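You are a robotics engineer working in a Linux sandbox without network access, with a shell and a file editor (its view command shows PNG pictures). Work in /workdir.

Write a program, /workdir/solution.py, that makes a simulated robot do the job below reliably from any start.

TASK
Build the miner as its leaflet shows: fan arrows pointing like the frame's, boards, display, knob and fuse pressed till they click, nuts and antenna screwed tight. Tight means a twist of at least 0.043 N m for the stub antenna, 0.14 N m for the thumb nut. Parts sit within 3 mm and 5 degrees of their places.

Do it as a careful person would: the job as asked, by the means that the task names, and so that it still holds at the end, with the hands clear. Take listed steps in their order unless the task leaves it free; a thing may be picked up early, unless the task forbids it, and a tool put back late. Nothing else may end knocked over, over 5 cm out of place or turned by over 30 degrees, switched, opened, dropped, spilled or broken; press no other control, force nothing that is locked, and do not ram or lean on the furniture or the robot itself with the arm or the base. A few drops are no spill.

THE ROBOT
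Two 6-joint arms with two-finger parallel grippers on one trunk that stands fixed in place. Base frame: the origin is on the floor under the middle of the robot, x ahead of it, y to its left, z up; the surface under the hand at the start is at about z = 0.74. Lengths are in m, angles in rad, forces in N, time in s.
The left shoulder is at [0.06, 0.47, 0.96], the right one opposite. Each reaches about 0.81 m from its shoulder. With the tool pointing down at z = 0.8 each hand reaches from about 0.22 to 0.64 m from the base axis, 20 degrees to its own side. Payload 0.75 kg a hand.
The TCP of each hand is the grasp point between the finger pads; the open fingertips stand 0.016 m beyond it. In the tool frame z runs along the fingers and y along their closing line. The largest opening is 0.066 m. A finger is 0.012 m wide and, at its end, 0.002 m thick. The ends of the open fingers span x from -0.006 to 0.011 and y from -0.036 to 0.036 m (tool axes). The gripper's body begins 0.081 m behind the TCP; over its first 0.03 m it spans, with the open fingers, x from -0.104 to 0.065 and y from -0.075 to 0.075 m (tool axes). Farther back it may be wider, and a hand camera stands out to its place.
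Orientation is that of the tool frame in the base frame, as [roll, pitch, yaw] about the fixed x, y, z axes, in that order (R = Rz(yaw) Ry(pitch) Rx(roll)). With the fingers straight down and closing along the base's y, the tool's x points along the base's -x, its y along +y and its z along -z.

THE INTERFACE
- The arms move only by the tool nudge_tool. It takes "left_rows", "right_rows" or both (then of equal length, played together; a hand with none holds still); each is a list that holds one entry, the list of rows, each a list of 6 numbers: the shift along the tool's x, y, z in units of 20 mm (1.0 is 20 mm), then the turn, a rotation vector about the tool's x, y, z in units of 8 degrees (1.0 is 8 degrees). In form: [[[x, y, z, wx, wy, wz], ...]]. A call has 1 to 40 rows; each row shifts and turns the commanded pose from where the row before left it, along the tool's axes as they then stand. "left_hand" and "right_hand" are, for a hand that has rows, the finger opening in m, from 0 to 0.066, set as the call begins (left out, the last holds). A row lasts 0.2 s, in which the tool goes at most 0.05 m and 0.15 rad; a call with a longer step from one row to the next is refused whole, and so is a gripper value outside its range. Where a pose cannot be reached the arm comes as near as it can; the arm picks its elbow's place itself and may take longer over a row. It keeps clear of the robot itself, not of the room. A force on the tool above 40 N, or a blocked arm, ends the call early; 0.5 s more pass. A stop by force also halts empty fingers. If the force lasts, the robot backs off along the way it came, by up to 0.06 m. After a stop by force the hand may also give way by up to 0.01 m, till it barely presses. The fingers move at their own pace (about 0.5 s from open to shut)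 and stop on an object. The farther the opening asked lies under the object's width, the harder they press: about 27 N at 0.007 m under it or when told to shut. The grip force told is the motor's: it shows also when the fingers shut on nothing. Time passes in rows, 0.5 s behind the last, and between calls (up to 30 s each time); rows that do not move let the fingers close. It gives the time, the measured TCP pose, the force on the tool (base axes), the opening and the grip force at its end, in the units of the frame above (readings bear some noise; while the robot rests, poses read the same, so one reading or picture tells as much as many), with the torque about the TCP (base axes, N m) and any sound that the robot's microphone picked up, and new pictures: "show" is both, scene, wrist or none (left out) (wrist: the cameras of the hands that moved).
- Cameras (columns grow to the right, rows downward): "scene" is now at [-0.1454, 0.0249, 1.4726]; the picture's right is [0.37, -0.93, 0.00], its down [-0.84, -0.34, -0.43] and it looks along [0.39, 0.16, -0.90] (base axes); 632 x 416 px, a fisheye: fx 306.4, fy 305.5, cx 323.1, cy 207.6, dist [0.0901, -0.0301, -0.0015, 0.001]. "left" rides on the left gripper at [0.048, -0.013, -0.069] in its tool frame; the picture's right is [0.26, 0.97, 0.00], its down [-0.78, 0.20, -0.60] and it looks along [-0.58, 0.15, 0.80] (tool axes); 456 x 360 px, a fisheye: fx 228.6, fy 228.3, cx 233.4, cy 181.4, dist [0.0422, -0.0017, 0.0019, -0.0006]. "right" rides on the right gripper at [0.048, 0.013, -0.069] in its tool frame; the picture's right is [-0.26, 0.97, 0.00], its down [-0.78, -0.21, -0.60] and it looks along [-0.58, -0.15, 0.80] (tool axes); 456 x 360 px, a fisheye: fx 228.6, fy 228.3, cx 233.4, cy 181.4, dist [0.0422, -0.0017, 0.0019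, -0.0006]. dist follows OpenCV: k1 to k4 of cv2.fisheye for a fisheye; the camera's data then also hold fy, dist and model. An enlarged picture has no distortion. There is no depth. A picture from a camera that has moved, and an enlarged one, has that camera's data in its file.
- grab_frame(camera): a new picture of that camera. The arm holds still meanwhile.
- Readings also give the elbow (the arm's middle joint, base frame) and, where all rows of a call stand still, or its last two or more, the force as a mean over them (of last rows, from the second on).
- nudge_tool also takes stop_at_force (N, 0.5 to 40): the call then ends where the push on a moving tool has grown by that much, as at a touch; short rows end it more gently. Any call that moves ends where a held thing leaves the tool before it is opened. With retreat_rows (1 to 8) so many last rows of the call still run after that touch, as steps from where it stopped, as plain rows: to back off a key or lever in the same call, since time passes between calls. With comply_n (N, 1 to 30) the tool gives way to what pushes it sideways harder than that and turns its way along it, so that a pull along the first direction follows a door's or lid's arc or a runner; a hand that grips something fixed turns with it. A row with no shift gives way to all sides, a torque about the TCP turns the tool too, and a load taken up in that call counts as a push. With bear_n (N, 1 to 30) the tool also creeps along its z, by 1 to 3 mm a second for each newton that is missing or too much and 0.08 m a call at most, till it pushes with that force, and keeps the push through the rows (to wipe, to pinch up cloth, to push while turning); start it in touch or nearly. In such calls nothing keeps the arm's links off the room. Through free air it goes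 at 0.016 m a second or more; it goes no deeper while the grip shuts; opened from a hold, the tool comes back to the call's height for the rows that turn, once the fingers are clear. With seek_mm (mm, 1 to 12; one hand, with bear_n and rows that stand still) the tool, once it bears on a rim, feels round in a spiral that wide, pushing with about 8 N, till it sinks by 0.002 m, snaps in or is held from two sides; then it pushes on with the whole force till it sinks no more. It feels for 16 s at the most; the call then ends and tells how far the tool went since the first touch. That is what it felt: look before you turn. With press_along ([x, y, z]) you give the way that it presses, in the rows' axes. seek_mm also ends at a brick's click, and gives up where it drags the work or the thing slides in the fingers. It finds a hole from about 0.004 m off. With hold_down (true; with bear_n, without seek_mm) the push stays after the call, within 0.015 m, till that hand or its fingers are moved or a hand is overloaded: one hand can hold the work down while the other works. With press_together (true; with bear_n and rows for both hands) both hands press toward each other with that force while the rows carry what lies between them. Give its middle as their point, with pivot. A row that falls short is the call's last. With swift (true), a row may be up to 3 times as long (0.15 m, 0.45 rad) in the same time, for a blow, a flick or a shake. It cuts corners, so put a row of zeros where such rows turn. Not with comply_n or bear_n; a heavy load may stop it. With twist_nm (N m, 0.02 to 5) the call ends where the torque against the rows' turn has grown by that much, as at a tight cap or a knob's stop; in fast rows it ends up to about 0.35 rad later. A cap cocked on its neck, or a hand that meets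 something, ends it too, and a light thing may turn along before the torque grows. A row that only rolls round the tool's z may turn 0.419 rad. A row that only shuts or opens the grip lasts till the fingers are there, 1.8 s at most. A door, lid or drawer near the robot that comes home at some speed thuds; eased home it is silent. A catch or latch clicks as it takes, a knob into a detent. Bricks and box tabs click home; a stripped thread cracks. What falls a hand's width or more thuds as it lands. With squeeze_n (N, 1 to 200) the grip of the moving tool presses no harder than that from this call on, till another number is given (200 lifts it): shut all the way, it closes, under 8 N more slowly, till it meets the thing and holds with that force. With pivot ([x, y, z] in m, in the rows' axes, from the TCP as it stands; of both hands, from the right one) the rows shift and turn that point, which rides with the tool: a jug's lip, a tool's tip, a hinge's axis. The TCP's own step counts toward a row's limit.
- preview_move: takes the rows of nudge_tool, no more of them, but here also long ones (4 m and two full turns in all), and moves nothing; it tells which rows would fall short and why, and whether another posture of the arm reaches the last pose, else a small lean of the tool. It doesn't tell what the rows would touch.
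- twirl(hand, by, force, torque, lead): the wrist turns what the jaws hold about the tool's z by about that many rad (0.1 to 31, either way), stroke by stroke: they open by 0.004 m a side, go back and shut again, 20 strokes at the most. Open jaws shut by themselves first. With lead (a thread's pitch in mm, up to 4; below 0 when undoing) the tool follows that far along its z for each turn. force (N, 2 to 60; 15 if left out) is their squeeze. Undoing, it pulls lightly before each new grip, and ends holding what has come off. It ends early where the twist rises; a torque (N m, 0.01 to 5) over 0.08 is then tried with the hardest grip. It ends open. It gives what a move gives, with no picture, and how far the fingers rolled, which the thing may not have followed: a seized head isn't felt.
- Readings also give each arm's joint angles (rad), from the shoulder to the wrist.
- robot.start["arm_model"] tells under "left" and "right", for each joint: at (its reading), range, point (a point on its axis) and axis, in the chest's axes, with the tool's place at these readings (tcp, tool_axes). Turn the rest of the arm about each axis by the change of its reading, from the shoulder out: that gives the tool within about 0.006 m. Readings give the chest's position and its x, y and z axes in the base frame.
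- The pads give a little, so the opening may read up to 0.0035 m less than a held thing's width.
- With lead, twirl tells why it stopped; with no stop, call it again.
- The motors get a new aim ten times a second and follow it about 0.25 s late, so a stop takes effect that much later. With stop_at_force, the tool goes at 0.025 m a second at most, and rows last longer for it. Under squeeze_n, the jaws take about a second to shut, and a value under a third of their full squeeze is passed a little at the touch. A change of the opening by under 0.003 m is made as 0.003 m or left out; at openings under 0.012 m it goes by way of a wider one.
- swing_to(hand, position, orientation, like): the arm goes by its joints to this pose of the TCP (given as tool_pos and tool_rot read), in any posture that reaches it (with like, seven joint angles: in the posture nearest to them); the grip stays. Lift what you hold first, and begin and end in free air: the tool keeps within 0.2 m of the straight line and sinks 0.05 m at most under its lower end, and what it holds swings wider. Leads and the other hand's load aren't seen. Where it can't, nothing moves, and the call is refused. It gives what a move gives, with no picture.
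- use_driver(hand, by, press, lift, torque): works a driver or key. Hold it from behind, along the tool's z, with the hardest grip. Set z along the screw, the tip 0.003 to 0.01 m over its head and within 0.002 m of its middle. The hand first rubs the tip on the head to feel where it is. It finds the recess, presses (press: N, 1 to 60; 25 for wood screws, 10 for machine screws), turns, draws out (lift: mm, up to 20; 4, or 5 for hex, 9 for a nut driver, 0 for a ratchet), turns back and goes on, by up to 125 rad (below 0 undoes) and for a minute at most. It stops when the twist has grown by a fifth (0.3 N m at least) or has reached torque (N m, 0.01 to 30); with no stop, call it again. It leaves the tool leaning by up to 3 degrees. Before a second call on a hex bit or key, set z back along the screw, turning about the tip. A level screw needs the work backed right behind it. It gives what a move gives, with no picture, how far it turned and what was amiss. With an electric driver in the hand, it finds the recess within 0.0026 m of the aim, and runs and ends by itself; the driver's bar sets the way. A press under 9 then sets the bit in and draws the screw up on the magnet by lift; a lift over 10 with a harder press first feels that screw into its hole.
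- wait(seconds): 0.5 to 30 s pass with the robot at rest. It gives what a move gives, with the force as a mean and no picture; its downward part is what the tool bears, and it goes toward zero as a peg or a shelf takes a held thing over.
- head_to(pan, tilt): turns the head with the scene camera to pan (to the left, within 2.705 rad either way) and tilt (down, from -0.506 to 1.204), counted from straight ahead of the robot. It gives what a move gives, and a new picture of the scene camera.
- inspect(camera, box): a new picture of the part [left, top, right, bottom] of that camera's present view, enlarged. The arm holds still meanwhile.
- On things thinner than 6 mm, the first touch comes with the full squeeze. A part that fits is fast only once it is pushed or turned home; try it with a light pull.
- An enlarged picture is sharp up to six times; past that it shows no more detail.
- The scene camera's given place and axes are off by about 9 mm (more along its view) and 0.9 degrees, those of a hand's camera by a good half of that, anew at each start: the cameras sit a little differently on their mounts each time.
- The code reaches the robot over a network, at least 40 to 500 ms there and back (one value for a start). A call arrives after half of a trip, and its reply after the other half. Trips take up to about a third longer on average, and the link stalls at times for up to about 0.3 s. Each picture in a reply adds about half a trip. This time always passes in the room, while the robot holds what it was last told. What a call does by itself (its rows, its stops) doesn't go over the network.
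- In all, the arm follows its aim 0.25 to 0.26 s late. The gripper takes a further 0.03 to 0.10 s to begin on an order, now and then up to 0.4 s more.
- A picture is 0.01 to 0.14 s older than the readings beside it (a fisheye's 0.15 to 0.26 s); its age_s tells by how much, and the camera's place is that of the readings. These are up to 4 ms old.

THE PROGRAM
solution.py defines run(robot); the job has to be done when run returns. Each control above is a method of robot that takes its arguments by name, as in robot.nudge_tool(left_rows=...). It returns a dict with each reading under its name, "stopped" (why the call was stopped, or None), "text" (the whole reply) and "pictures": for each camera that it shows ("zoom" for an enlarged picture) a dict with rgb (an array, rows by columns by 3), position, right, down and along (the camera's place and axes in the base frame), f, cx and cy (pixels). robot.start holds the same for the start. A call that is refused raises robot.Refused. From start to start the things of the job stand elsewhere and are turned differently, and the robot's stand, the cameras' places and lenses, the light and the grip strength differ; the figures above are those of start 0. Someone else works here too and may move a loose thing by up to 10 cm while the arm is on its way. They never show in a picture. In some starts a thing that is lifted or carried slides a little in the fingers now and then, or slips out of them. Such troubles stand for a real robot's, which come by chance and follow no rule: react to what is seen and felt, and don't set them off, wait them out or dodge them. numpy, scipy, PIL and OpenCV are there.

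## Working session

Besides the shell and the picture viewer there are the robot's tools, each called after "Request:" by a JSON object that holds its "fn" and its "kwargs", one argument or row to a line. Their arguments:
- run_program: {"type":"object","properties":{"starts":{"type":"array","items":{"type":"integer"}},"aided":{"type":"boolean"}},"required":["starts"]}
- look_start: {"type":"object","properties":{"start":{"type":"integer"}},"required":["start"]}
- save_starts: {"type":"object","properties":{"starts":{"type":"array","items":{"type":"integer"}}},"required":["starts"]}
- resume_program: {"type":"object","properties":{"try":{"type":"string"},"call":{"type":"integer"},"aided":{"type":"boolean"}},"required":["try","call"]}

Start 0 reads:
clock: 0.0
left_tool_pos: [0.3907, 0.2956, 0.9985]
left_tool_rot: [3.131, -0.019, 3.138]
left_contact_force: [-1.2, -0.3, -0.3]
left_torque: [-0.01, -0.01, 0.04]
left_opening: 0.0661
left_finger_force: 0.0
left_joint angles: [0.485, 0.08, 0.0, 1.677, 0.0, 1.405, 0.482]
left_elbow: [0.134, 0.4309, 1.254]
right_tool_pos: [0.3411, -0.0872, 1.0334]
right_tool_rot: [-3.122, -0.016, -3.136]
right_contact_force: [0.1, 0.0, -1.0]
right_torque: [0.01, -0.02, 0.05]
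right_opening: 0.0661
right_finger_force: 0.0
right_joint angles: [0.937, 0.436, 0.0, 1.045, 0.002, 1.682, 0.93]
right_elbow: [0.1672, -0.3242, 1.207]
chest position: [-0.0001, -0.0002, 0.9602]
chest axes: [[1.0, -0.0002, 0.0], [0.0002, 1.0, 0.0], [0.0, 0.0, 1.0]]
head pan, tilt: [0.384, 1.131]
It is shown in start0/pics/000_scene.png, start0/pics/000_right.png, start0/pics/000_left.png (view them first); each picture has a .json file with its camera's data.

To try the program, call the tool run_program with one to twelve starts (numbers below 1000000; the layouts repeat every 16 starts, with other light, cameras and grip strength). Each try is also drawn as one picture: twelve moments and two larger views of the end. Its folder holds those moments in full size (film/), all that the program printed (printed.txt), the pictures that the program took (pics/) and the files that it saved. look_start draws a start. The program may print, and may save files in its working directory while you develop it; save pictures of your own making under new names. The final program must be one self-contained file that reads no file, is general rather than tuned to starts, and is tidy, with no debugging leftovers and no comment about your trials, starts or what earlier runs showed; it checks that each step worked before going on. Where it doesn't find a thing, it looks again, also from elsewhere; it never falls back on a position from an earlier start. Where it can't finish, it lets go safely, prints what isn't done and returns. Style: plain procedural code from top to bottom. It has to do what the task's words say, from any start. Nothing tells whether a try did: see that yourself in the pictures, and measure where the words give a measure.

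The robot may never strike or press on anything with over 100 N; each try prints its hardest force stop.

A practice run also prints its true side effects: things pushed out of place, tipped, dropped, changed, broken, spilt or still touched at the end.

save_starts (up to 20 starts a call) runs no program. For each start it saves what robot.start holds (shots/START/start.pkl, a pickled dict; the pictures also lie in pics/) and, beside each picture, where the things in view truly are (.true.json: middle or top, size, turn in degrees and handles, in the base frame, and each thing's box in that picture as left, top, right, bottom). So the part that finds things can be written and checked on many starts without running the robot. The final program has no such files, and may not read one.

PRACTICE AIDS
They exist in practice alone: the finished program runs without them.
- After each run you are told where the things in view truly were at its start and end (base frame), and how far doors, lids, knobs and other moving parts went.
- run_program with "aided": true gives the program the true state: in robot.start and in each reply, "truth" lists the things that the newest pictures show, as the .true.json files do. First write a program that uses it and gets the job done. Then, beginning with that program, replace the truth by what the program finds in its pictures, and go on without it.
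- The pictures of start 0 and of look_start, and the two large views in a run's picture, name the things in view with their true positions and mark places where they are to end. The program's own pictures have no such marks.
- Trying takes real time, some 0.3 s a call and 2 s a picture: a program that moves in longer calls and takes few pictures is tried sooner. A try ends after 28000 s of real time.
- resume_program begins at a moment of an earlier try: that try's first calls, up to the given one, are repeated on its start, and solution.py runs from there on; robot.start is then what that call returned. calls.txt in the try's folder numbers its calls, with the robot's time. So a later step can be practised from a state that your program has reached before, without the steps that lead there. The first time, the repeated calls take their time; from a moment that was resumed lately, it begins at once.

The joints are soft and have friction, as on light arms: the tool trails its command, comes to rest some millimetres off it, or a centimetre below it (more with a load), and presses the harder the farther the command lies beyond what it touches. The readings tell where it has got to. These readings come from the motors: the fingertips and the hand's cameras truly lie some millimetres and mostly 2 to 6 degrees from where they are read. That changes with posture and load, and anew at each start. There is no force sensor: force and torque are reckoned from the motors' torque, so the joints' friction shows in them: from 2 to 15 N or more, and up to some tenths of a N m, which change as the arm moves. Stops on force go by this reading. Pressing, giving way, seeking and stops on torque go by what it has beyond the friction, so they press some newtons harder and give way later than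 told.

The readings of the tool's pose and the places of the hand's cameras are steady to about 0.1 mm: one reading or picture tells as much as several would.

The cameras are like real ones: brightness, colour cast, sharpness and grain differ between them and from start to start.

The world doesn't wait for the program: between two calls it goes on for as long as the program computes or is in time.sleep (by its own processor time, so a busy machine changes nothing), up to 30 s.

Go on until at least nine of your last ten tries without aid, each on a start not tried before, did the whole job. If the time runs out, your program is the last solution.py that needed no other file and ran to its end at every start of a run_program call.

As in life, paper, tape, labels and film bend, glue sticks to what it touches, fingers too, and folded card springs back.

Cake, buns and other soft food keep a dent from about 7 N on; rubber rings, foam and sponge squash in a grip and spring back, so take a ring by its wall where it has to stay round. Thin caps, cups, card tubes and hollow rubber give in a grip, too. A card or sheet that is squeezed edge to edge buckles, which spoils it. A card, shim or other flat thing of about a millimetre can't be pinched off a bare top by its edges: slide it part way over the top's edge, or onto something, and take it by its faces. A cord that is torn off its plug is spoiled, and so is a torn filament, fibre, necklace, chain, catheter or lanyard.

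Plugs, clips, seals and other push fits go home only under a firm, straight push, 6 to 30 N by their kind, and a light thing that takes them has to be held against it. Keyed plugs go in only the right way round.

```bash
cd /workdir; ls -laR . | head -60; cat start0/pics/*.json; nproc; free -g; python3 -c "import cv2, scipy, numpy, sys; print(cv2.__version__, scipy.__version__, numpy.__version__, sys.version)"
```

```text
.:
total 16
drwxr-xr-x  4 agent agent 4096 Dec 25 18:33 .
drwxr-xr-x 22 root  root  4096 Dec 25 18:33 ..
drwxr-xr-x  2 agent agent 4096 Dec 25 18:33 pics
drwxr-xr-x  3 agent agent 4096 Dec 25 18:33 start0

./pics:
total 8
drwxr-xr-x 2 agent agent 4096 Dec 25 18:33 .
drwxr-xr-x 4 agent agent 4096 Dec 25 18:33 ..

./start0:
total 12
drwxr-xr-x 3 agent agent 4096 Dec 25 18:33 .
drwxr-xr-x 4 agent agent 4096 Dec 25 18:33 ..
drwxr-xr-x 2 agent agent 4096 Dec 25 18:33 pics

./start0/pics:
total 876
drwxr-xr-x 2 agent agent   4096 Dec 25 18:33 .
drwxr-xr-x 3 agent agent   4096 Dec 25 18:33 ..
-rw-r--r-- 1 agent agent    274 Jan  1  1970 000_left.json
-rw-r--r-- 1 agent agent 262218 Jan  1  1970 000_left.png
-rw-r--r-- 1 agent agent    276 Jan  1  1970 000_right.json
-rw-r--r-- 1 agent agent 243251 Jan  1  1970 000_right.png
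-rw-r--r-- 1 agent agent    274 Jan  1  1970 000_scene.json
-rw-r--r-- 1 agent agent 361391 Jan  1  1970 000_scene.png
{"position": [0.344, 0.2823, 1.0692], "right": [-0.2508, 0.9679, 0.0154], "down": [0.7873, 0.1947, 0.5849], "along": [0.5631, 0.1588, -0.8109], "f": 228.6, "cx": 233.4, "cy": 181.4, "fy": 228.3, "dist": [0.0422, -0.0017, 0.0019, -0.0006], "model": "fisheye", "age_s": 0.175}{"position": [0.2936, -0.0738, 1.1027], "right": [0.251, 0.9678, -0.0212], "down": [0.785, -0.1907, 0.5894], "along": [0.5664, -0.1645, -0.8076], "f": 228.6, "cx": 233.4, "cy": 181.4, "fy": 228.3, "dist": [0.0422, -0.0017, 0.0019, -0.0006], "model": "fisheye", "age_s": 0.186}{"position": [-0.1454, 0.0249, 1.4726], "right": [0.3748, -0.9271, 0.0], "down": [-0.839, -0.3391, -0.4255], "along": [0.3945, 0.1595, -0.9049], "f": 306.4, "cx": 323.1, "cy": 207.6, "fy": 305.5, "dist": [0.0901, -0.0301, -0.0015, 0.001], "model": "fisheye", "age_s": 0.239}2
               total        used        free      shared  buff/cache   available
Mem:               3           0           3           0           0           3
Swap:              0           0           0
4.12.0 1.16.1 2.3.5 3.13.15 (main, Aug  5 2026, 12:25:43) [GCC 15.3.0]
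```

View /workdir/start0/pics/000_scene.png

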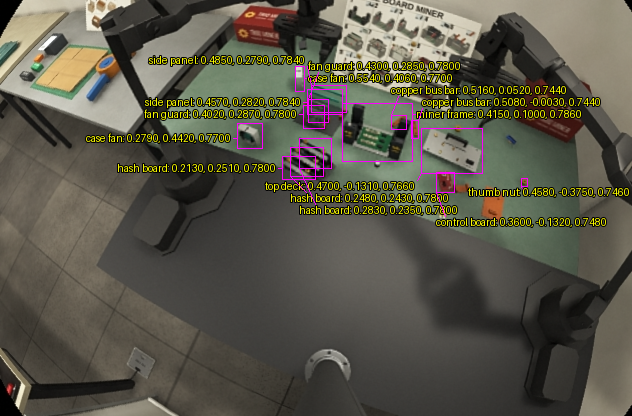

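View /workdir/start0/pics/000_right.png

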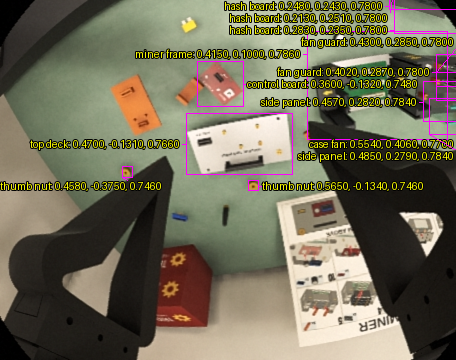

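View /workdir/start0/pics/000_left.png

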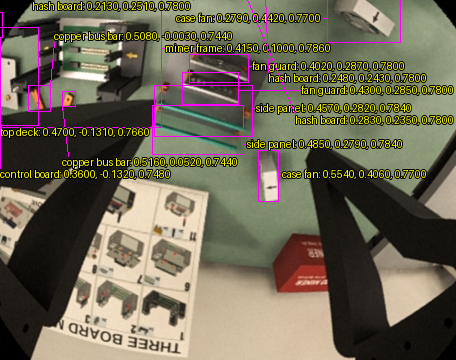

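Request:
{"fn": "save_starts", "kwargs": {
  "starts": [0,1,2,3,4,5,6,7,8,9,10,11,12,13,14,15]
}}

```text
shots/0: start.pkl, pics/000_scene.true.json, pics/000_right.true.json, pics/000_left.true.json
shots/1: start.pkl, pics/000_scene.true.json, pics/000_right.true.json, pics/000_left.true.json
shots/2: start.pkl, pics/000_scene.true.json, pics/000_right.true.json, pics/000_left.true.json
shots/3: start.pkl, pics/000_scene.true.json, pics/000_right.true.json, pics/000_left.true.json
shots/4: start.pkl, pics/000_scene.true.json, pics/000_right.true.json, pics/000_left.true.json
shots/5: start.pkl, pics/000_scene.true.json, pics/000_right.true.json, pics/000_left.true.json
shots/6: start.pkl, pics/000_scene.true.json, pics/000_right.true.json, pics/000_left.true.json
shots/7: start.pkl, pics/000_scene.true.json, pics/000_right.true.json, pics/000_left.true.json
shots/8: start.pkl, pics/000_scene.true.json, pics/000_right.true.json, pics/000_left.true.json
shots/9: start.pkl, pics/000_scene.true.json, pics/000_right.true.json, pics/000_left.true.json
shots/10: start.pkl, pics/000_scene.true.json, pics/000_right.true.json, pics/000_left.true.json
shots/11: start.pkl, pics/000_scene.true.json, pics/000_right.true.json, pics/000_left.true.json
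shots/12: start.pkl, pics/000_scene.true.json, pics/000_right.true.json, pics/000_left.true.json
shots/13: start.pkl, pics/000_scene.true.json, pics/000_right.true.json, pics/000_left.true.json
shots/14: start.pkl, pics/000_scene.true.json, pics/000_right.true.json, pics/000_left.true.json
shots/15: start.pkl, pics/000_scene.true.json, pics/000_right.true.json, pics/000_left.true.json
```

Request:
{"fn": "look_start", "kwargs": {
  "start": 1
}}

```text
clock: 0.0
left_tool_pos: [0.3372, 0.1037, 0.9714]
left_tool_rot: [3.124, -0.014, 3.139]
left_contact_force: [0.7, 0.7, -0.1]
left_torque: [0.0, 0.0, 0.0]
left_opening: 0.0659
left_finger_force: 0.2
left_joint angles: [0.923, 0.382, 0.0, 1.339, 0.002, 1.443, 0.918]
left_elbow: [0.1611, 0.337, 1.2161]
right_tool_pos: [0.2634, -0.1198, 1.089]
right_tool_rot: [-3.124, -0.01, -3.137]
right_contact_force: [0.7, 0.2, -0.5]
right_torque: [0.0, -0.02, -0.01]
right_opening: 0.0659
right_finger_force: 0.0
right_joint angles: [1.044, 0.18, 0.0, 1.243, 0.002, 1.738, 1.038]
right_elbow: [0.116, -0.3728, 1.2439]
chest position: [0.0, 0.0001, 0.9601]
chest axes: [[1.0, -0.0002, 0.0], [0.0002, 1.0, 0.0], [0.0, 0.0, 1.0]]
head pan, tilt: [-0.098, 0.805]
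pictures: runs/002_start1/pics/000_scene.png, runs/002_start1/pics/000_right.png, runs/002_start1/pics/000_left.png
```

```bash
cd /workdir; ls -R shots/0 runs; cat shots/0/pics/000_scene.true.json; echo; cat shots/0/pics/000_right.true.json; echo; python3 -c "
import pickle
d=pickle.load(open('shots/0/start.pkl','rb'))
for k,v in d.items():
    if k=='pictures':
        for c,p in v.items(): print(c,{a:(b if a!='rgb' else b.shape) for a,b in p.items()})
    else: print(k,':',v)
"
```

```text
runs:
002_start1

runs/002_start1:
pics

runs/002_start1/pics:
000_left.json
000_left.png
000_right.json
000_right.png
000_scene.json
000_scene.png

shots/0:
pics
start.pkl

shots/0/pics:
000_left.json
000_left.png
000_left.true.json
000_right.json
000_right.png
000_right.true.json
000_scene.json
000_scene.png
000_scene.true.json
{"time_s": 0.0, "things": [{"name": "miner frame", "centre": [0.415, 0.1, 0.786], "size": [0.17, 0.09, 0.092], "yaw": -90.0, "tilt": 0, "foot_top_z": [0.74, 0.832], "box": [342, 103, 412, 161]}, {"name": "case fan", "centre": [0.554, 0.406, 0.77], "size": [0.02, 0.06, 0.06], "yaw": -65.0, "tilt": 0, "foot_top_z": [0.74, 0.8], "box": [295, 66, 304, 91]}, {"name": "case fan", "centre": [0.279, 0.442, 0.77], "size": [0.02, 0.06, 0.06], "yaw": -6.0, "tilt": 0, "foot_top_z": [0.74, 0.8], "box": [237, 123, 262, 148]}, {"name": "fan guard", "centre": [0.402, 0.287, 0.78], "size": [0.065, 0.002, 0.069], "yaw": -96.0, "tilt": 1, "foot_top_z": [0.745, 0.814], "box": [303, 105, 324, 128]}, {"name": "fan guard", "centre": [0.43, 0.285, 0.78], "size": [0.065, 0.002, 0.069], "yaw": -96.0, "tilt": 1, "foot_top_z": [0.745, 0.814], "box": [308, 99, 328, 122]}, {"name": "copper bus bar", "centre": [0.508, -0.003, 0.744], "size": [0.012, 0.06, 0.008], "yaw": 111.0, "tilt":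 0, "foot_top_z": [0.74, 0.748], "box": [411, 120, 418, 138]}, {"name": "copper bus bar", "centre": [0.516, 0.052, 0.744], "size": [0.012, 0.06, 0.008], "yaw": -116.0, "tilt": 0, "foot_top_z": [0.74, 0.748], "box": [391, 115, 406, 129]}, {"name": "side panel", "centre": [0.457, 0.282, 0.784], "size": [0.12, 0.003, 0.077], "yaw": -96.0, "tilt": 1, "foot_top_z": [0.745, 0.822], "box": [307, 89, 342, 114]}, {"name": "side panel", "centre": [0.485, 0.279, 0.784], "size": [0.12, 0.003, 0.077], "yaw": -96.0, "tilt": 1, "foot_top_z": [0.745, 0.822], "box": [311, 85, 346, 112]}, {"name": "top deck", "centre": [0.47, -0.131, 0.766], "size": [0.17, 0.09, 0.028], "yaw": -95.0, "tilt": 0, "foot_top_z": [0.752, 0.78], "box": [421, 128, 482, 173]}, {"name": "hash board", "centre": [0.213, 0.251, 0.78], "size": [0.103, 0.014, 0.072], "yaw": -103.0, "tilt": 3, "foot_top_z": [0.744, 0.817], "box": [282, 156, 315, 179]}, {"name": "hash board", "centre": [0.248, 0.243, 0.78], "size": [0.103, 0.014, 0.072], "yaw": -103.0, "tilt": 3, "foot_top_z": [0.744, 0.817], "box": [290, 147, 323, 176]}, {"name": "hash board", "centre": [0.283, 0.235, 0.78], "size": [0.103, 0.014, 0.072], "yaw": -103.0, "tilt": 3, "foot_top_z": [0.744, 0.817], "box": [299, 138, 331, 168]}, {"name": "thumb nut", "centre": [0.458, -0.375, 0.746], "size": [0.02, 0.02, 0.013], "yaw": -81.0, "tilt": 0, "foot_top_z": [0.74, 0.753], "box": [521, 178, 527, 186]}, {"name": "thumb nut", "centre": [0.565, -0.134, 0.746], "size": [0.02, 0.02, 0.013], "yaw": 134.0, "tilt": 0, "foot_top_z": [0.74, 0.753]}, {"name": "control board", "centre": [0.36, -0.132, 0.748], "size": [0.064, 0.04, 0.017], "yaw": 22.0, "tilt": 0, "foot_top_z": [0.74, 0.757], "box": [436, 172, 454, 192]}]}
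{"time_s": 0.0, "things": [{"name": "miner frame", "centre": [0.415, 0.1, 0.786], "size": [0.17, 0.09, 0.092], "yaw": -90.0, "tilt": 0, "foot_top_z": [0.74, 0.832], "box": [307, 31, 447, 139]}, {"name": "case fan", "centre": [0.554, 0.406, 0.77], "size": [0.02, 0.06, 0.06], "yaw": -65.0, "tilt": 0, "foot_top_z": [0.74, 0.8], "box": [468, 112, 495, 147]}, {"name": "case fan", "centre": [0.279, 0.442, 0.77], "size": [0.02, 0.06, 0.06], "yaw": -6.0, "tilt": 0, "foot_top_z": [0.74, 0.8]}, {"name": "fan guard", "centre": [0.402, 0.287, 0.78], "size": [0.065, 0.002, 0.069], "yaw": -96.0, "tilt": 1, "foot_top_z": [0.745, 0.814], "box": [436, 54, 486, 86]}, {"name": "fan guard", "centre": [0.43, 0.285, 0.78], "size": [0.065, 0.002, 0.069], "yaw": -96.0, "tilt": 1, "foot_top_z": [0.745, 0.814], "box": [436, 72, 483, 100]}, {"name": "copper bus bar", "centre": [0.508, -0.003, 0.744], "size": [0.012, 0.06, 0.008], "yaw": 111.0, "tilt": 0, "foot_top_z": [0.74, 0.748]}, {"name": "copper bus bar", "centre": [0.516, 0.052, 0.744], "size": [0.012, 0.06, 0.008], "yaw": -116.0, "tilt": 0, "foot_top_z": [0.74, 0.748]}, {"name": "side panel", "centre": [0.457, 0.282, 0.784], "size": [0.12, 0.003, 0.077], "yaw": -96.0, "tilt": 1, "foot_top_z": [0.745, 0.822], "box": [423, 81, 491, 121]}, {"name": "side panel", "centre": [0.485, 0.279, 0.784], "size": [0.12, 0.003, 0.077], "yaw": -96.0, "tilt": 1, "foot_top_z": [0.745, 0.822], "box": [429, 98, 488, 134]}, {"name": "top deck", "centre": [0.47, -0.131, 0.766], "size": [0.17, 0.09, 0.028], "yaw": -95.0, "tilt": 0, "foot_top_z": [0.752, 0.78], "box": [186, 113, 292, 174]}, {"name": "hash board", "centre": [0.213, 0.251, 0.78], "size": [0.103, 0.014, 0.072], "yaw": -103.0, "tilt": 3, "foot_top_z": [0.744, 0.817], "box": [394, -61, 458, -17]}, {"name":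 "hash board", "centre": [0.248, 0.243, 0.78], "size": [0.103, 0.014, 0.072], "yaw": -103.0, "tilt": 3, "foot_top_z": [0.744, 0.817], "box": [389, -54, 471, 9]}, {"name": "hash board", "centre": [0.283, 0.235, 0.78], "size": [0.103, 0.014, 0.072], "yaw": -103.0, "tilt": 3, "foot_top_z": [0.744, 0.817], "box": [394, -29, 479, 33]}, {"name": "thumb nut", "centre": [0.458, -0.375, 0.746], "size": [0.02, 0.02, 0.013], "yaw": -81.0, "tilt": 0, "foot_top_z": [0.74, 0.753], "box": [122, 166, 132, 177]}, {"name": "thumb nut", "centre": [0.565, -0.134, 0.746], "size": [0.02, 0.02, 0.013], "yaw": 134.0, "tilt": 0, "foot_top_z": [0.74, 0.753], "box": [248, 180, 258, 190]}, {"name": "control board", "centre": [0.36, -0.132, 0.748], "size": [0.064, 0.04, 0.017], "yaw": 22.0, "tilt": 0, "foot_top_z": [0.74, 0.757], "box": [197, 61, 243, 106]}]}
stopped : None
text : clock: 0.0
left_tool_pos: [0.3907, 0.2956, 0.9985]
left_tool_rot: [3.131, -0.019, 3.138]
left_contact_force: [-1.2, -0.3, -0.3]
left_torque: [-0.01, -0.01, 0.04]
left_opening: 0.0661
left_finger_force: 0.0
left_joint angles: [0.485, 0.08, 0.0, 1.677, 0.0, 1.405, 0.482]
left_elbow: [0.134, 0.4309, 1.254]
right_tool_pos: [0.3411, -0.0872, 1.0334]
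right_tool_rot: [-3.122, -0.016, -3.136]
right_contact_force: [0.1, 0.0, -1.0]
right_torque: [0.01, -0.02, 0.05]
right_opening: 0.0661
right_finger_force: 0.0
right_joint angles: [0.937, 0.436, 0.0, 1.045, 0.002, 1.682, 0.93]
right_elbow: [0.1672, -0.3242, 1.207]
chest position: [-0.0001, -0.0002, 0.9602]
chest axes: [[1.0, -0.0002, 0.0], [0.0002, 1.0, 0.0], [0.0, 0.0, 1.0]]
head pan, tilt: [0.384, 1.131]
clock : 0.0
left_tool_pos : [0.3907, 0.2956, 0.9985]
left_tool_rot : [3.131, -0.019, 3.138]
left_contact_force : [-1.2, -0.3, -0.3]
left_torque : [-0.01, -0.01, 0.04]
left_opening : 0.0661
left_finger_force : 0.0
left_joint angles : [0.485, 0.08, 0.0, 1.677, 0.0, 1.405, 0.482]
left_elbow : [0.134, 0.4309, 1.254]
right_tool_pos : [0.3411, -0.0872, 1.0334]
right_tool_rot : [-3.122, -0.016, -3.136]
right_contact_force : [0.1, 0.0, -1.0]
right_torque : [0.01, -0.02, 0.05]
right_opening : 0.0661
right_finger_force : 0.0
right_joint angles : [0.937, 0.436, 0.0, 1.045, 0.002, 1.682, 0.93]
right_elbow : [0.1672, -0.3242, 1.207]
chest position : [-0.0001, -0.0002, 0.9602]
chest axes : [[1.0, -0.0002, 0.0], [0.0002, 1.0, 0.0], [0.0, 0.0, 1.0]]
head pan, tilt : [0.384, 1.131]
scene {'position': array([-0.1454,  0.0249,  1.4726]), 'right': array([ 0.3748, -0.9271,  0.    ]), 'down': array([-0.839 , -0.3391, -0.4255]), 'along': array([ 0.3945,  0.1595, -0.9049]), 'f': 306.4, 'cx': 323.1, 'cy': 207.6, 'fy': 305.5, 'dist': array([ 0.0901, -0.0301, -0.0015,  0.001 ]), 'model': 'fisheye', 'age_s': 0.239, 'rgb': (416, 632, 3)}
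right {'position': array([ 0.2936, -0.0738,  1.1027]), 'right': array([ 0.251 ,  0.9678, -0.0212]), 'down': array([ 0.785 , -0.1907,  0.5894]), 'along': array([ 0.5664, -0.1645, -0.8076]), 'f': 228.6, 'cx': 233.4, 'cy': 181.4, 'fy': 228.3, 'dist': array([ 0.0422, -0.0017,  0.0019, -0.0006]), 'model': 'fisheye', 'age_s': 0.186, 'rgb': (360, 456, 3)}
left {'position': array([0.344 , 0.2823, 1.0692]), 'right': array([-0.2508,  0.9679,  0.0154]), 'down': array([0.7873, 0.1947, 0.5849]), 'along': array([ 0.5631,  0.1588, -0.8109]), 'f': 228.6, 'cx': 233.4, 'cy': 181.4, 'fy': 228.3, 'dist': array([ 0.0422, -0.0017,  0.0019, -0.0006]), 'model': 'fisheye', 'age_s': 0.175, 'rgb': (360, 456, 3)}
arm_model : {'left': {'at': [0.4859, 0.08063, 0.0, 1.67744, -0.00035, 1.40586, 0.48101], 'range': [[-3.05433, 3.05433], [-1.81514, 1.22173], [0.0, 0.0], [0.03491, 3.10669], [-3.05433, 3.05433], [-1.8326, 2.19911], [-3.05433, 3.05433]], 'point': [[0.06, 0.47, -0.048], [0.06, 0.47, 0.0], [0.06, 0.47, 0.0], [0.1339, 0.431, 0.2942], [0.3076, 0.3392, 0.257], [0.3945, 0.2933, 0.2383], [0.3924, 0.2945, 0.1336]], 'axis': [[0.0, 0.0, -1.0], [0.467, 0.8843, 0.0], [0.0, 0.0, 0.0], [0.467, 0.8843, 0.0], [-0.8688, 0.4588, 0.1863], [0.4671, 0.8842, 0.0004], [0.0196, -0.0108, 0.9997]], 'slides': [False, False, False, False, False, False, False], 'tcp': [0.3907, 0.2955, 0.0386], 'tool_axes': [[-0.9998, 0.0041, 0.0189], [0.0043, 0.9999, 0.0107], [-0.0188, 0.0108, -0.9998]]}, 'right': {'at': [0.93689, 0.43633, 0.0, 1.04632, 0.0014, 1.68337, 0.93009], 'range': [[-3.05433, 3.05433], [-1.81514, 1.22173], [0.0, 0.0], [0.03491, 3.10669], [-3.05433, 3.05433], [-1.8326, 2.19911], [-3.05433, 3.05433]], 'point': [[0.06, -0.47, -0.0481], [0.06, -0.47, 0.0], [0.06, -0.47, 0.0], [0.1671, -0.3244, 0.2467], [0.2851, -0.1639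, 0.2644], [0.3441, -0.0836, 0.2732], [0.3424, -0.0856, 0.1685]], 'axis': [[0.0, 0.0, 1.0], [-0.8057, 0.5923, 0.0], [0.0, 0.0, 0.0], [-0.8057, 0.5923, 0.0], [0.59, 0.8026, 0.0881], [-0.8058, 0.5922, 0.0014], [-0.0155, -0.0187, -0.9997]], 'slides': [False, False, False, False, False, False, False], 'tcp': [0.341, -0.0874, 0.0735], 'tool_axes': [[-0.9999, -0.006, 0.0149], [-0.0062, 0.9998, -0.0186], [-0.0148, -0.0187, -0.9997]]}}
```

View /workdir/runs/002_start1/pics/000_scene.png

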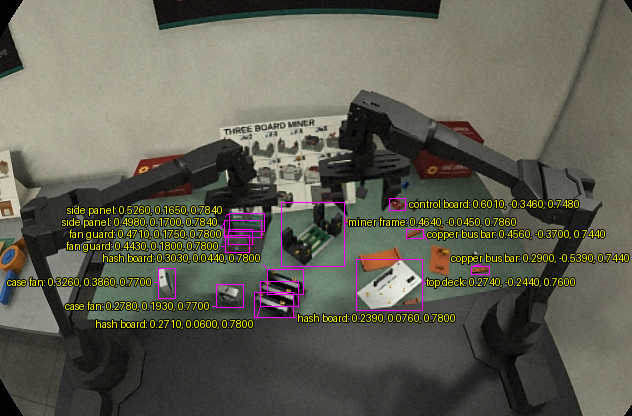

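```bash
cd /workdir; cat > solution.py <<'EOF'
import numpy as np, pickle
from PIL import Image
def run(robot):
    print(robot.start.get('truth'))
    r = robot.head_to(pan=0.1, tilt=0.75)
    print(r['text'])
    print(r.keys())
    Image.fromarray(r['pictures']['scene']['rgb']).save('s0.png')
EOF
python3 - <<'EOF'
import json,glob
for s in range(16):
    d=json.load(open(f'/workdir/shots/{s}/pics/000_scene.true.json'))
    print(s,len(d['things']))
    for t in d['things']:
        print('   ',t['name'],t['centre'],t['size'],t['yaw'],t['tilt'],t['foot_top_z'],[k for k in t if k not in ('name','centre','size','yaw','tilt','foot_top_z','box')]) if s in (1,2,3) else None
EOF
```

```text
0 16
1 16
    miner frame [0.464, -0.045, 0.786] [0.17, 0.09, 0.092] -47.0 0 [0.74, 0.832] []
    case fan [0.278, 0.193, 0.77] [0.02, 0.06, 0.06] 158.0 0 [0.74, 0.8] []
    case fan [0.326, 0.386, 0.77] [0.02, 0.06, 0.06] 111.0 0 [0.74, 0.8] []
    fan guard [0.443, 0.18, 0.78] [0.065, 0.002, 0.069] -101.0 1 [0.745, 0.814] []
    fan guard [0.471, 0.175, 0.78] [0.065, 0.002, 0.069] -101.0 1 [0.745, 0.814] []
    copper bus bar [0.456, -0.37, 0.744] [0.012, 0.06, 0.008] 20.0 0 [0.74, 0.748] []
    copper bus bar [0.29, -0.539, 0.744] [0.012, 0.06, 0.008] 178.0 0 [0.74, 0.748] []
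    side panel [0.498, 0.17, 0.784] [0.12, 0.003, 0.077] -101.0 1 [0.745, 0.822] []
    side panel [0.526, 0.165, 0.784] [0.12, 0.003, 0.077] -101.0 1 [0.745, 0.822] []
    top deck [0.274, -0.244, 0.76] [0.17, 0.09, 0.028] -59.0 4 [0.74, 0.78] []
    hash board [0.239, 0.076, 0.78] [0.103, 0.014, 0.072] -117.0 3 [0.744, 0.817] []
    hash board [0.271, 0.06, 0.78] [0.103, 0.014, 0.072] -117.0 3 [0.744, 0.817] []
    hash board [0.303, 0.044, 0.78] [0.103, 0.014, 0.072] -117.0 3 [0.744, 0.817] []
    thumb nut [0.527, -0.167, 0.746] [0.02, 0.02, 0.013] 77.0 0 [0.74, 0.753] []
    control board [0.601, -0.346, 0.748] [0.064, 0.04, 0.017] -150.0 0 [0.74, 0.757] []
    display module [0.684, -0.41, 0.744] [0.036, 0.02, 0.012] -44.0 19 [0.735, 0.753] []
2 16
    miner frame [0.406, -0.043, 0.786] [0.17, 0.09, 0.092] -93.0 0 [0.74, 0.832] []
    case fan [0.476, 0.355, 0.77] [0.02, 0.06, 0.06] -148.0 0 [0.74, 0.8] []
    case fan [0.592, 0.243, 0.77] [0.02, 0.06, 0.06] 85.0 0 [0.74, 0.8] []
    fan guard [0.377, 0.18, 0.78] [0.065, 0.002, 0.069] -77.0 1 [0.745, 0.814] []
    fan guard [0.404, 0.187, 0.78] [0.065, 0.002, 0.069] -77.0 1 [0.745, 0.814] []
    copper bus bar [0.293, -0.101, 0.744] [0.012, 0.06, 0.008] 2.0 0 [0.74, 0.748] []
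    copper bus bar [0.305, -0.517, 0.744] [0.012, 0.06, 0.008] -58.0 0 [0.74, 0.748] []
    side panel [0.432, 0.193, 0.784] [0.12, 0.003, 0.077] -77.0 1 [0.745, 0.822] []
    side panel [0.459, 0.199, 0.784] [0.12, 0.003, 0.077] -77.0 1 [0.745, 0.822] []
    top deck [0.536, -0.345, 0.761] [0.17, 0.09, 0.028] 19.0 5 [0.74, 0.782] []
    hash board [0.223, 0.143, 0.78] [0.103, 0.014, 0.072] -77.0 3 [0.744, 0.817] []
    hash board [0.258, 0.151, 0.78] [0.103, 0.014, 0.072] -77.0 3 [0.744, 0.817] []
    hash board [0.293, 0.159, 0.78] [0.103, 0.014, 0.072] -77.0 3 [0.744, 0.817] []
    thumb nut [0.387, -0.235, 0.746] [0.02, 0.02, 0.013] 87.0 0 [0.74, 0.753] []
    thumb nut [0.494, 0.003, 0.746] [0.02, 0.02, 0.013] -164.0 0 [0.74, 0.753] []
    control board [0.362, -0.254, 0.757] [0.064, 0.04, 0.017] -178.0 13 [0.74, 0.774] []
3 16
    miner frame [0.426, 0.094, 0.786] [0.17, 0.09, 0.092] 28.0 0 [0.74, 0.832] []
    case fan [0.433, 0.546, 0.77] [0.02, 0.06, 0.06] -71.0 0 [0.74, 0.8] []
    case fan [0.563, 0.433, 0.77] [0.02, 0.06, 0.06] -16.0 0 [0.74, 0.8] []
    fan guard [0.434, 0.285, 0.78] [0.065, 0.002, 0.069] -79.0 1 [0.745, 0.814] []
    fan guard [0.462, 0.29, 0.78] [0.065, 0.002, 0.069] -79.0 1 [0.745, 0.814] []
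    copper bus bar [0.422, -0.416, 0.744] [0.012, 0.06, 0.008] 43.0 0 [0.74, 0.748] []
    copper bus bar [0.567, -0.178, 0.744] [0.012, 0.06, 0.008] -53.0 0 [0.74, 0.748] []
    side panel [0.489, 0.295, 0.784] [0.12, 0.003, 0.077] -79.0 1 [0.745, 0.822] []
    side panel [0.517, 0.301, 0.784] [0.12, 0.003, 0.077] -79.0 1 [0.745, 0.822] []
    top deck [0.372, -0.371, 0.763] [0.17, 0.09, 0.028] -168.0 5 [0.74, 0.785] []
    hash board [0.202, 0.307, 0.78] [0.103, 0.014, 0.072] -96.0 3 [0.744, 0.817] []
    hash board [0.238, 0.303, 0.78] [0.103, 0.014, 0.072] -96.0 3 [0.744, 0.817] []
    hash board [0.274, 0.299, 0.78] [0.103, 0.014, 0.072] -96.0 3 [0.744, 0.817] []
    thumb nut [0.492, -0.023, 0.746] [0.02, 0.02, 0.013] -169.0 0 [0.74, 0.753] []
    control board [0.437, -0.131, 0.75] [0.064, 0.04, 0.017] -67.0 3 [0.74, 0.76] []
    display module [0.63, -0.198, 0.744] [0.036, 0.02, 0.012] 19.0 19 [0.735, 0.753] []
4 16
5 16
6 16
7 16
8 16
9 16
10 16
11 16
12 16
13 16
14 16
15 16
```

Request:
{"fn": "run_program", "kwargs": {
  "starts": [0],
  "aided": true
}}

```text
start 0: the program ran to its end; ended at 2 s after 1 calls; force stops 0; side effects: none; picture: runs/003_start0/film.png
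truly, at the start (base frame, m): miner frame middle [0.415, 0.1, 0.786], turned -90.0 degrees; case fan middle [0.554, 0.406, 0.77], turned -65.0 degrees; case fan middle [0.279, 0.442, 0.77], turned -6.0 degrees; fan guard middle [0.402, 0.287, 0.78], turned -96.0 degrees; fan guard middle [0.43, 0.285, 0.78], turned -96.0 degrees; copper bus bar middle [0.508, -0.003, 0.744], turned 111.0 degrees; copper bus bar middle [0.516, 0.052, 0.744], turned -116.0 degrees; side panel middle [0.457, 0.282, 0.784], turned -96.0 degrees; side panel middle [0.485, 0.279, 0.784], turned -96.0 degrees; top deck middle [0.47, -0.131, 0.766], turned -95.0 degrees; hash board middle [0.213, 0.251, 0.78], turned -103.0 degrees; hash board middle [0.248, 0.243, 0.78], turned -103.0 degrees; hash board middle [0.283, 0.235, 0.78], turned -103.0 degrees; thumb nut middle [0.458, -0.375, 0.746], turned -81.0 degrees; thumb nut middle [0.565, -0.134, 0.746], turned 134.0 degrees; control board middle [0.36, -0.132, 0.748], turned 22.0 degrees
truly, at the end (base frame, m): miner frame middle [0.415, 0.1, 0.786], turned -90.0 degrees; case fan middle [0.554, 0.406, 0.77], turned -65.0 degrees; case fan middle [0.279, 0.442, 0.77], turned -6.0 degrees; fan guard middle [0.402, 0.287, 0.78], turned -96.0 degrees; fan guard middle [0.43, 0.285, 0.78], turned -96.0 degrees; copper bus bar middle [0.508, -0.003, 0.744], turned 111.0 degrees; copper bus bar middle [0.516, 0.052, 0.744], turned -116.0 degrees; side panel middle [0.457, 0.282, 0.784], turned -96.0 degrees; side panel middle [0.485, 0.279, 0.784], turned -96.0 degrees; top deck middle [0.47, -0.131, 0.766], turned -95.0 degrees; hash board middle [0.213, 0.251, 0.78], turned -103.0 degrees; hash board middle [0.248, 0.243, 0.78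], turned -103.0 degrees; hash board middle [0.283, 0.235, 0.78], turned -103.0 degrees; thumb nut middle [0.458, -0.375, 0.746], turned -81.0 degrees; thumb nut middle [0.565, -0.134, 0.746], turned 134.0 degrees; control board middle [0.36, -0.132, 0.748], turned 22.0 degrees
.012, 0.06, 0.008], 'yaw': -116.0, 'tilt': 0, 'foot_top_z': [0.74, 0.748]}, {'name': 'side panel', 'centre': [0.457, 0.282, 0.784], 'size': [0.12, 0.003, 0.077], 'yaw': -96.0, 'tilt': 1, 'foot_top_z': [0.745, 0.822]}, {'name': 'side panel', 'centre': [0.485, 0.279, 0.784], 'size': [0.12, 0.003, 0.077], 'yaw': -96.0, 'tilt': 1, 'foot_top_z': [0.745, 0.822]}, {'name': 'top deck', 'centre': [0.47, -0.131, 0.766], 'size': [0.17, 0.09, 0.028], 'yaw': -95.0, 'tilt': 0, 'foot_top_z': [0.752, 0.78]}, {'name': 'hash board', 'centre': [0.213, 0.251, 0.78], 'size': [0.103, 0.014, 0.072], 'yaw': -103.0, 'tilt': 3, 'foot_top_z': [0.744, 0.817]}, {'name': 'hash board', 'centre': [0.248, 0.243, 0.78], 'size': [0.103, 0.014, 0.072], 'yaw': -103.0, 'tilt': 3, 'foot_top_z': [0.744, 0.817]}, {'name': 'hash board', 'centre': [0.283, 0.235, 0.78], 'size': [0.103, 0.014, 0.072], 'yaw': -103.0, 'tilt': 3, 'foot_top_z': [0.744, 0.817]}, {'name': 'thumb nut', 'centre': [0.458, -0.375, 0.746], 'size': [0.02, 0.02, 0.013], 'yaw': -81.0, 'tilt': 0, 'foot_top_z': [0.74, 0.753]}, {'name': 'thumb nut', 'centre': [0.565, -0.134, 0.746], 'size': [0.02, 0.02, 0.013], 'yaw': 134.0, 'tilt': 0, 'foot_top_z': [0.74, 0.753]}, {'name': 'control board', 'centre': [0.36, -0.132, 0.748], 'size': [0.064, 0.04, 0.017], 'yaw': 22.0, 'tilt': 0, 'foot_top_z': [0.74, 0.757]}]
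clock: 1.4
left_tool_pos: [0.3912, 0.2955, 0.9985]
left_tool_rot: [3.131, -0.016, 3.138]
left_contact_force: [1.4, -0.2, 0.6]
left_torque: [0.01, 0.04, -0.01]
left_opening: 0.0661
left_finger_force: 0.1
left_joint angles: [0.485, 0.08, 0.0, 1.677, -0.002, 1.403, 0.482]
left_elbow: [0.134, 0.4309, 1.254]
right_tool_pos: [0.3415, -0.0871, 1.0333]
right_tool_rot: [-3.122, -0.012, -3.136]
right_contact_force: [0.2, 1.8, 0.3]
right_torque: [0.01, 0.01, 0.03]
right_opening: 0.0661
right_finger_force: 0.1
right_joint angles: [0.937, 0.436, 0.0, 1.047, 0.0, 1.682, 0.93]
right_elbow: [0.1672, -0.3242, 1.207]
chest position: [-0.0001, -0.0002, 0.9602]
chest axes: [[1.0, 0.0, 0.0], [0.0, 1.0, 0.0], [0.0, 0.0, 1.0]]
head pan, tilt: [0.098, 0.752]
dict_keys(['stopped', 'text', 'clock', 'left_tool_pos', 'left_tool_rot', 'left_contact_force', 'left_torque', 'left_opening', 'left_finger_force', 'left_joint angles', 'left_elbow', 'right_tool_pos', 'right_tool_rot', 'right_contact_force', 'right_torque', 'right_opening', 'right_finger_force', 'right_joint angles', 'right_elbow', 'chest position', 'chest axes', 'head pan, tilt', 'truth', 'pictures'])
```

```bash
cd /workdir; ls -R runs/003_start0; cat runs/003_start0/calls.txt; head -c 600 runs/003_start0/printed.txt
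```

```text
runs/003_start0:
calls.txt
film
film.png
pics
printed.txt
s0.png
solution.py

runs/003_start0/film:
00_0s.png
01_0s.png
02_0s.png
03_1s.png
04_1s.png
05_1s.png
06_1s.png
07_1s.png
08_1s.png
09_2s.png
10_2s.png
11_2s.png

runs/003_start0/pics:
000_left.json
000_left.png
000_right.json
000_right.png
000_scene.json
000_scene.png
001_scene.json
001_scene.png
1 1.4 s head_to
[{'name': 'miner frame', 'centre': [0.415, 0.1, 0.786], 'size': [0.17, 0.09, 0.092], 'yaw': -90.0, 'tilt': 0, 'foot_top_z': [0.74, 0.832]}, {'name': 'case fan', 'centre': [0.554, 0.406, 0.77], 'size': [0.02, 0.06, 0.06], 'yaw': -65.0, 'tilt': 0, 'foot_top_z': [0.74, 0.8]}, {'name': 'case fan', 'centre': [0.279, 0.442, 0.77], 'size': [0.02, 0.06, 0.06], 'yaw': -6.0, 'tilt': 0, 'foot_top_z': [0.74, 0.8]}, {'name': 'fan guard', 'centre': [0.402, 0.287, 0.78], 'size': [0.065, 0.002, 0.069], 'yaw': -96.0, 'tilt': 1, 'foot_top_z': [0.745, 0.814]}, {'name': 'fan guard', 'centre': [0.43, 0.285, 0.78],
```

View /workdir/runs/003_start0/film.png

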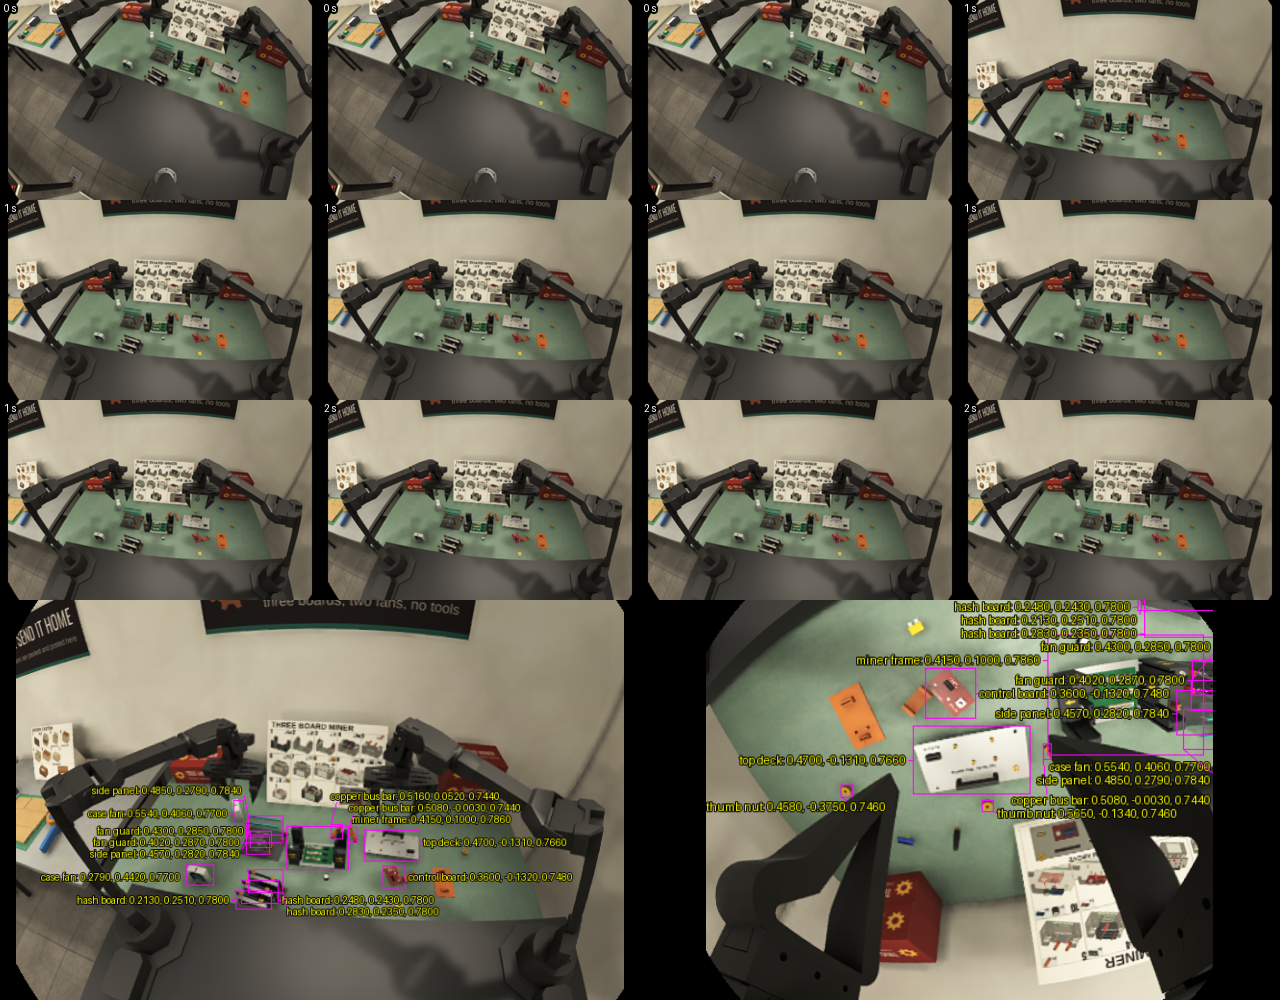

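```bash
cd /workdir; cat > solution.py <<'EOF'
import numpy as np, pickle
from PIL import Image
def run(robot):
    r = robot.head_to(pan=0.1, tilt=0.75)
    boxes = [[255,115,395,215],[258,120,325,170],[320,120,390,170],[258,160,325,212],[320,160,390,212],
      [200,200,300,270],[270,220,370,290],[350,220,450,290],[400,240,500,320],[200,260,300,330]]
    for b in boxes:
        r = robot.inspect(camera='scene', box=b)
        p = r['pictures']['zoom']
        print(b, {k:(v if k!='rgb' else v.shape) for k,v in p.items()})
    print(r['text'])
EOF
```

```text
(no output)
```

Request:
{"fn": "run_program", "kwargs": {
  "starts": [0]
}}

```text
start 0: the program ran to its end; ended at 6 s after 11 calls; force stops 0; side effects: none; picture: runs/004_start0/film.png
truly, at the start (base frame, m): miner frame middle [0.415, 0.1, 0.786], turned -90.0 degrees; case fan middle [0.554, 0.406, 0.77], turned -65.0 degrees; case fan middle [0.279, 0.442, 0.77], turned -6.0 degrees; fan guard middle [0.402, 0.287, 0.78], turned -96.0 degrees; fan guard middle [0.43, 0.285, 0.78], turned -96.0 degrees; copper bus bar middle [0.508, -0.003, 0.744], turned 111.0 degrees; copper bus bar middle [0.516, 0.052, 0.744], turned -116.0 degrees; side panel middle [0.457, 0.282, 0.784], turned -96.0 degrees; side panel middle [0.485, 0.279, 0.784], turned -96.0 degrees; top deck middle [0.47, -0.131, 0.766], turned -95.0 degrees; hash board middle [0.213, 0.251, 0.78], turned -103.0 degrees; hash board middle [0.248, 0.243, 0.78], turned -103.0 degrees; hash board middle [0.283, 0.235, 0.78], turned -103.0 degrees; thumb nut middle [0.458, -0.375, 0.746], turned -81.0 degrees; thumb nut middle [0.565, -0.134, 0.746], turned 134.0 degrees; control board middle [0.36, -0.132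, 0.748], turned 22.0 degrees
truly, at the end (base frame, m): miner frame middle [0.415, 0.1, 0.786], turned -90.0 degrees; case fan middle [0.554, 0.406, 0.77], turned -65.0 degrees; case fan middle [0.279, 0.442, 0.77], turned -6.0 degrees; fan guard middle [0.402, 0.287, 0.78], turned -96.0 degrees; fan guard middle [0.43, 0.285, 0.78], turned -96.0 degrees; copper bus bar middle [0.508, -0.003, 0.744], turned 111.0 degrees; copper bus bar middle [0.516, 0.052, 0.744], turned -116.0 degrees; side panel middle [0.457, 0.282, 0.784], turned -96.0 degrees; side panel middle [0.485, 0.279, 0.784], turned -96.0 degrees; top deck middle [0.47, -0.131, 0.766], turned -95.0 degrees; hash board middle [0.213, 0.251, 0.78], turned -103.0 degrees; hash board middle [0.248, 0.243, 0.78], turned -103.0 degrees; hash board middle [0.283, 0.235, 0.78], turned -103.0 degrees; thumb nut middle [0.458, -0.375, 0.746], turned -81.0 degrees; thumb nut middle [0.565, -0.134, 0.746], turned 134.0 degrees; control board middle [0.36, -0.132, 0.748], turned 22.0 degrees
right': array([ 0.099 , -0.9951,  0.    ]), 'down': array([-0.6775, -0.0674, -0.7324]), 'along': array([ 0.7288,  0.0725, -0.6809]), 'f': 2357.6, 'cx': 567.0, 'cy': 810.4, 'age_s': 0.22, 'rgb': (632, 632, 3)}
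[320, 120, 390, 170] {'position': array([-0.1151,  0.0091,  1.5033]), 'right': array([ 0.099 , -0.9951,  0.    ]), 'down': array([-0.6775, -0.0674, -0.7324]), 'along': array([ 0.7288,  0.0725, -0.6809]), 'f': 2357.6, 'cx': 62.0, 'cy': 810.4, 'age_s': 0.231, 'rgb': (632, 632, 3)}
[258, 160, 325, 212] {'position': array([-0.1151,  0.0091,  1.5033]), 'right': array([ 0.099 , -0.9951,  0.    ]), 'down': array([-0.6775, -0.0674, -0.7324]), 'along': array([ 0.7288,  0.0725, -0.6809]), 'f': 2357.6, 'cx': 563.4, 'cy': 485.4, 'age_s': 0.216, 'rgb': (632, 632, 3)}
[320, 160, 390, 212] {'position': array([-0.1151,  0.0091,  1.5033]), 'right': array([ 0.099 , -0.9951,  0.    ]), 'down': array([-0.6775, -0.0674, -0.7324]), 'along': array([ 0.7288,  0.0725, -0.6809]), 'f': 2357.6, 'cx': 66.2, 'cy': 485.4, 'age_s': 0.228, 'rgb': (632, 632, 3)}
[200, 200, 300, 270] {'position': array([-0.1151,  0.0091,  1.5033]), 'right': array([ 0.099 , -0.9951,  0.    ]), 'down': array([-0.6775, -0.0674, -0.7324]), 'along': array([ 0.7288,  0.0725, -0.6809]), 'f': 1818.3, 'cx': 769.1, 'cy': 143.6, 'age_s': 0.216, 'rgb': (632, 632, 3)}
[270, 220, 370, 290] {'position': array([-0.1151,  0.0091,  1.5033]), 'right': array([ 0.099 , -0.9951,  0.    ]), 'down': array([-0.6775, -0.0674, -0.7324]), 'along': array([ 0.7288,  0.0725, -0.6809]), 'f': 1888.6, 'cx': 335.6, 'cy': 16.3, 'age_s': 0.24, 'rgb': (632, 632, 3)}
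[350, 220, 450, 290] {'position': array([-0.1151,  0.0091,  1.5033]), 'right': array([ 0.099 , -0.9951,  0.    ]), 'down': array([-0.6775, -0.0674, -0.7324]), 'along': array([ 0.7288,  0.0725, -0.6809]), 'f': 1788.4, 'cx': -157.6, 'cy': 22.6, 'age_s': 0.239, 'rgb': (632, 632, 3)}
[400, 240, 500, 320] {'position': array([-0.1151,  0.0091,  1.5033]), 'right': array([ 0.099 , -0.9951,  0.    ]), 'down': array([-0.6775, -0.0674, -0.7324]), 'along': array([ 0.7288,  0.0725, -0.6809]), 'f': 1571.8, 'cx': -401.8, 'cy': -98.5, 'age_s': 0.24, 'rgb': (632, 632, 3)}
[200, 260, 300, 330] {'position': array([-0.1151,  0.0091,  1.5033]), 'right': array([ 0.099 , -0.9951,  0.    ]), 'down': array([-0.6775, -0.0674, -0.7324]), 'along': array([ 0.7288,  0.0725, -0.6809]), 'f': 1746.4, 'cx': 764.5, 'cy': -216.3, 'age_s': 0.238, 'rgb': (632, 632, 3)}
5.70 times; it has an f, cx and cy of its own
```

```bash
cd /workdir; ls runs/004_start0/pics; head -3 runs/004_start0/printed.txt
```

```text
000_left.json
000_left.png
000_right.json
000_right.png
000_scene.json
000_scene.png
001_scene.json
001_scene.png
002_zoom.json
002_zoom.png
003_zoom.json
003_zoom.png
004_zoom.json
004_zoom.png
005_zoom.json
005_zoom.png
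006_zoom.json
006_zoom.png
007_zoom.json
007_zoom.png
008_zoom.json
008_zoom.png
009_zoom.json
009_zoom.png
010_zoom.json
010_zoom.png
011_zoom.json
011_zoom.png
[255, 115, 395, 215] {'position': array([-0.1151,  0.0091,  1.5033]), 'right': array([ 0.099 , -0.9951,  0.    ]), 'down': array([-0.6775, -0.0674, -0.7324]), 'along': array([ 0.7288,  0.0725, -0.6809]), 'f': 1333.3, 'cx': 307.2, 'cy': 509.1, 'age_s': 0.242, 'rgb': (632, 632, 3)}
[258, 120, 325, 170] {'position': array([-0.1151,  0.0091,  1.5033]), 'right': array([ 0.099 , -0.9951,  0.    ]), 'down': array([-0.6775, -0.0674, -0.7324]), 'along': array([ 0.7288,  0.0725, -0.6809]), 'f': 2357.6, 'cx': 567.0, 'cy': 810.4, 'age_s': 0.22, 'rgb': (632, 632, 3)}
[320, 120, 390, 170] {'position': array([-0.1151,  0.0091,  1.5033]), 'right': array([ 0.099 , -0.9951,  0.    ]), 'down': array([-0.6775, -0.0674, -0.7324]), 'along': array([ 0.7288,  0.0725, -0.6809]), 'f': 2357.6, 'cx': 62.0, 'cy': 810.4, 'age_s': 0.231, 'rgb': (632, 632, 3)}
```

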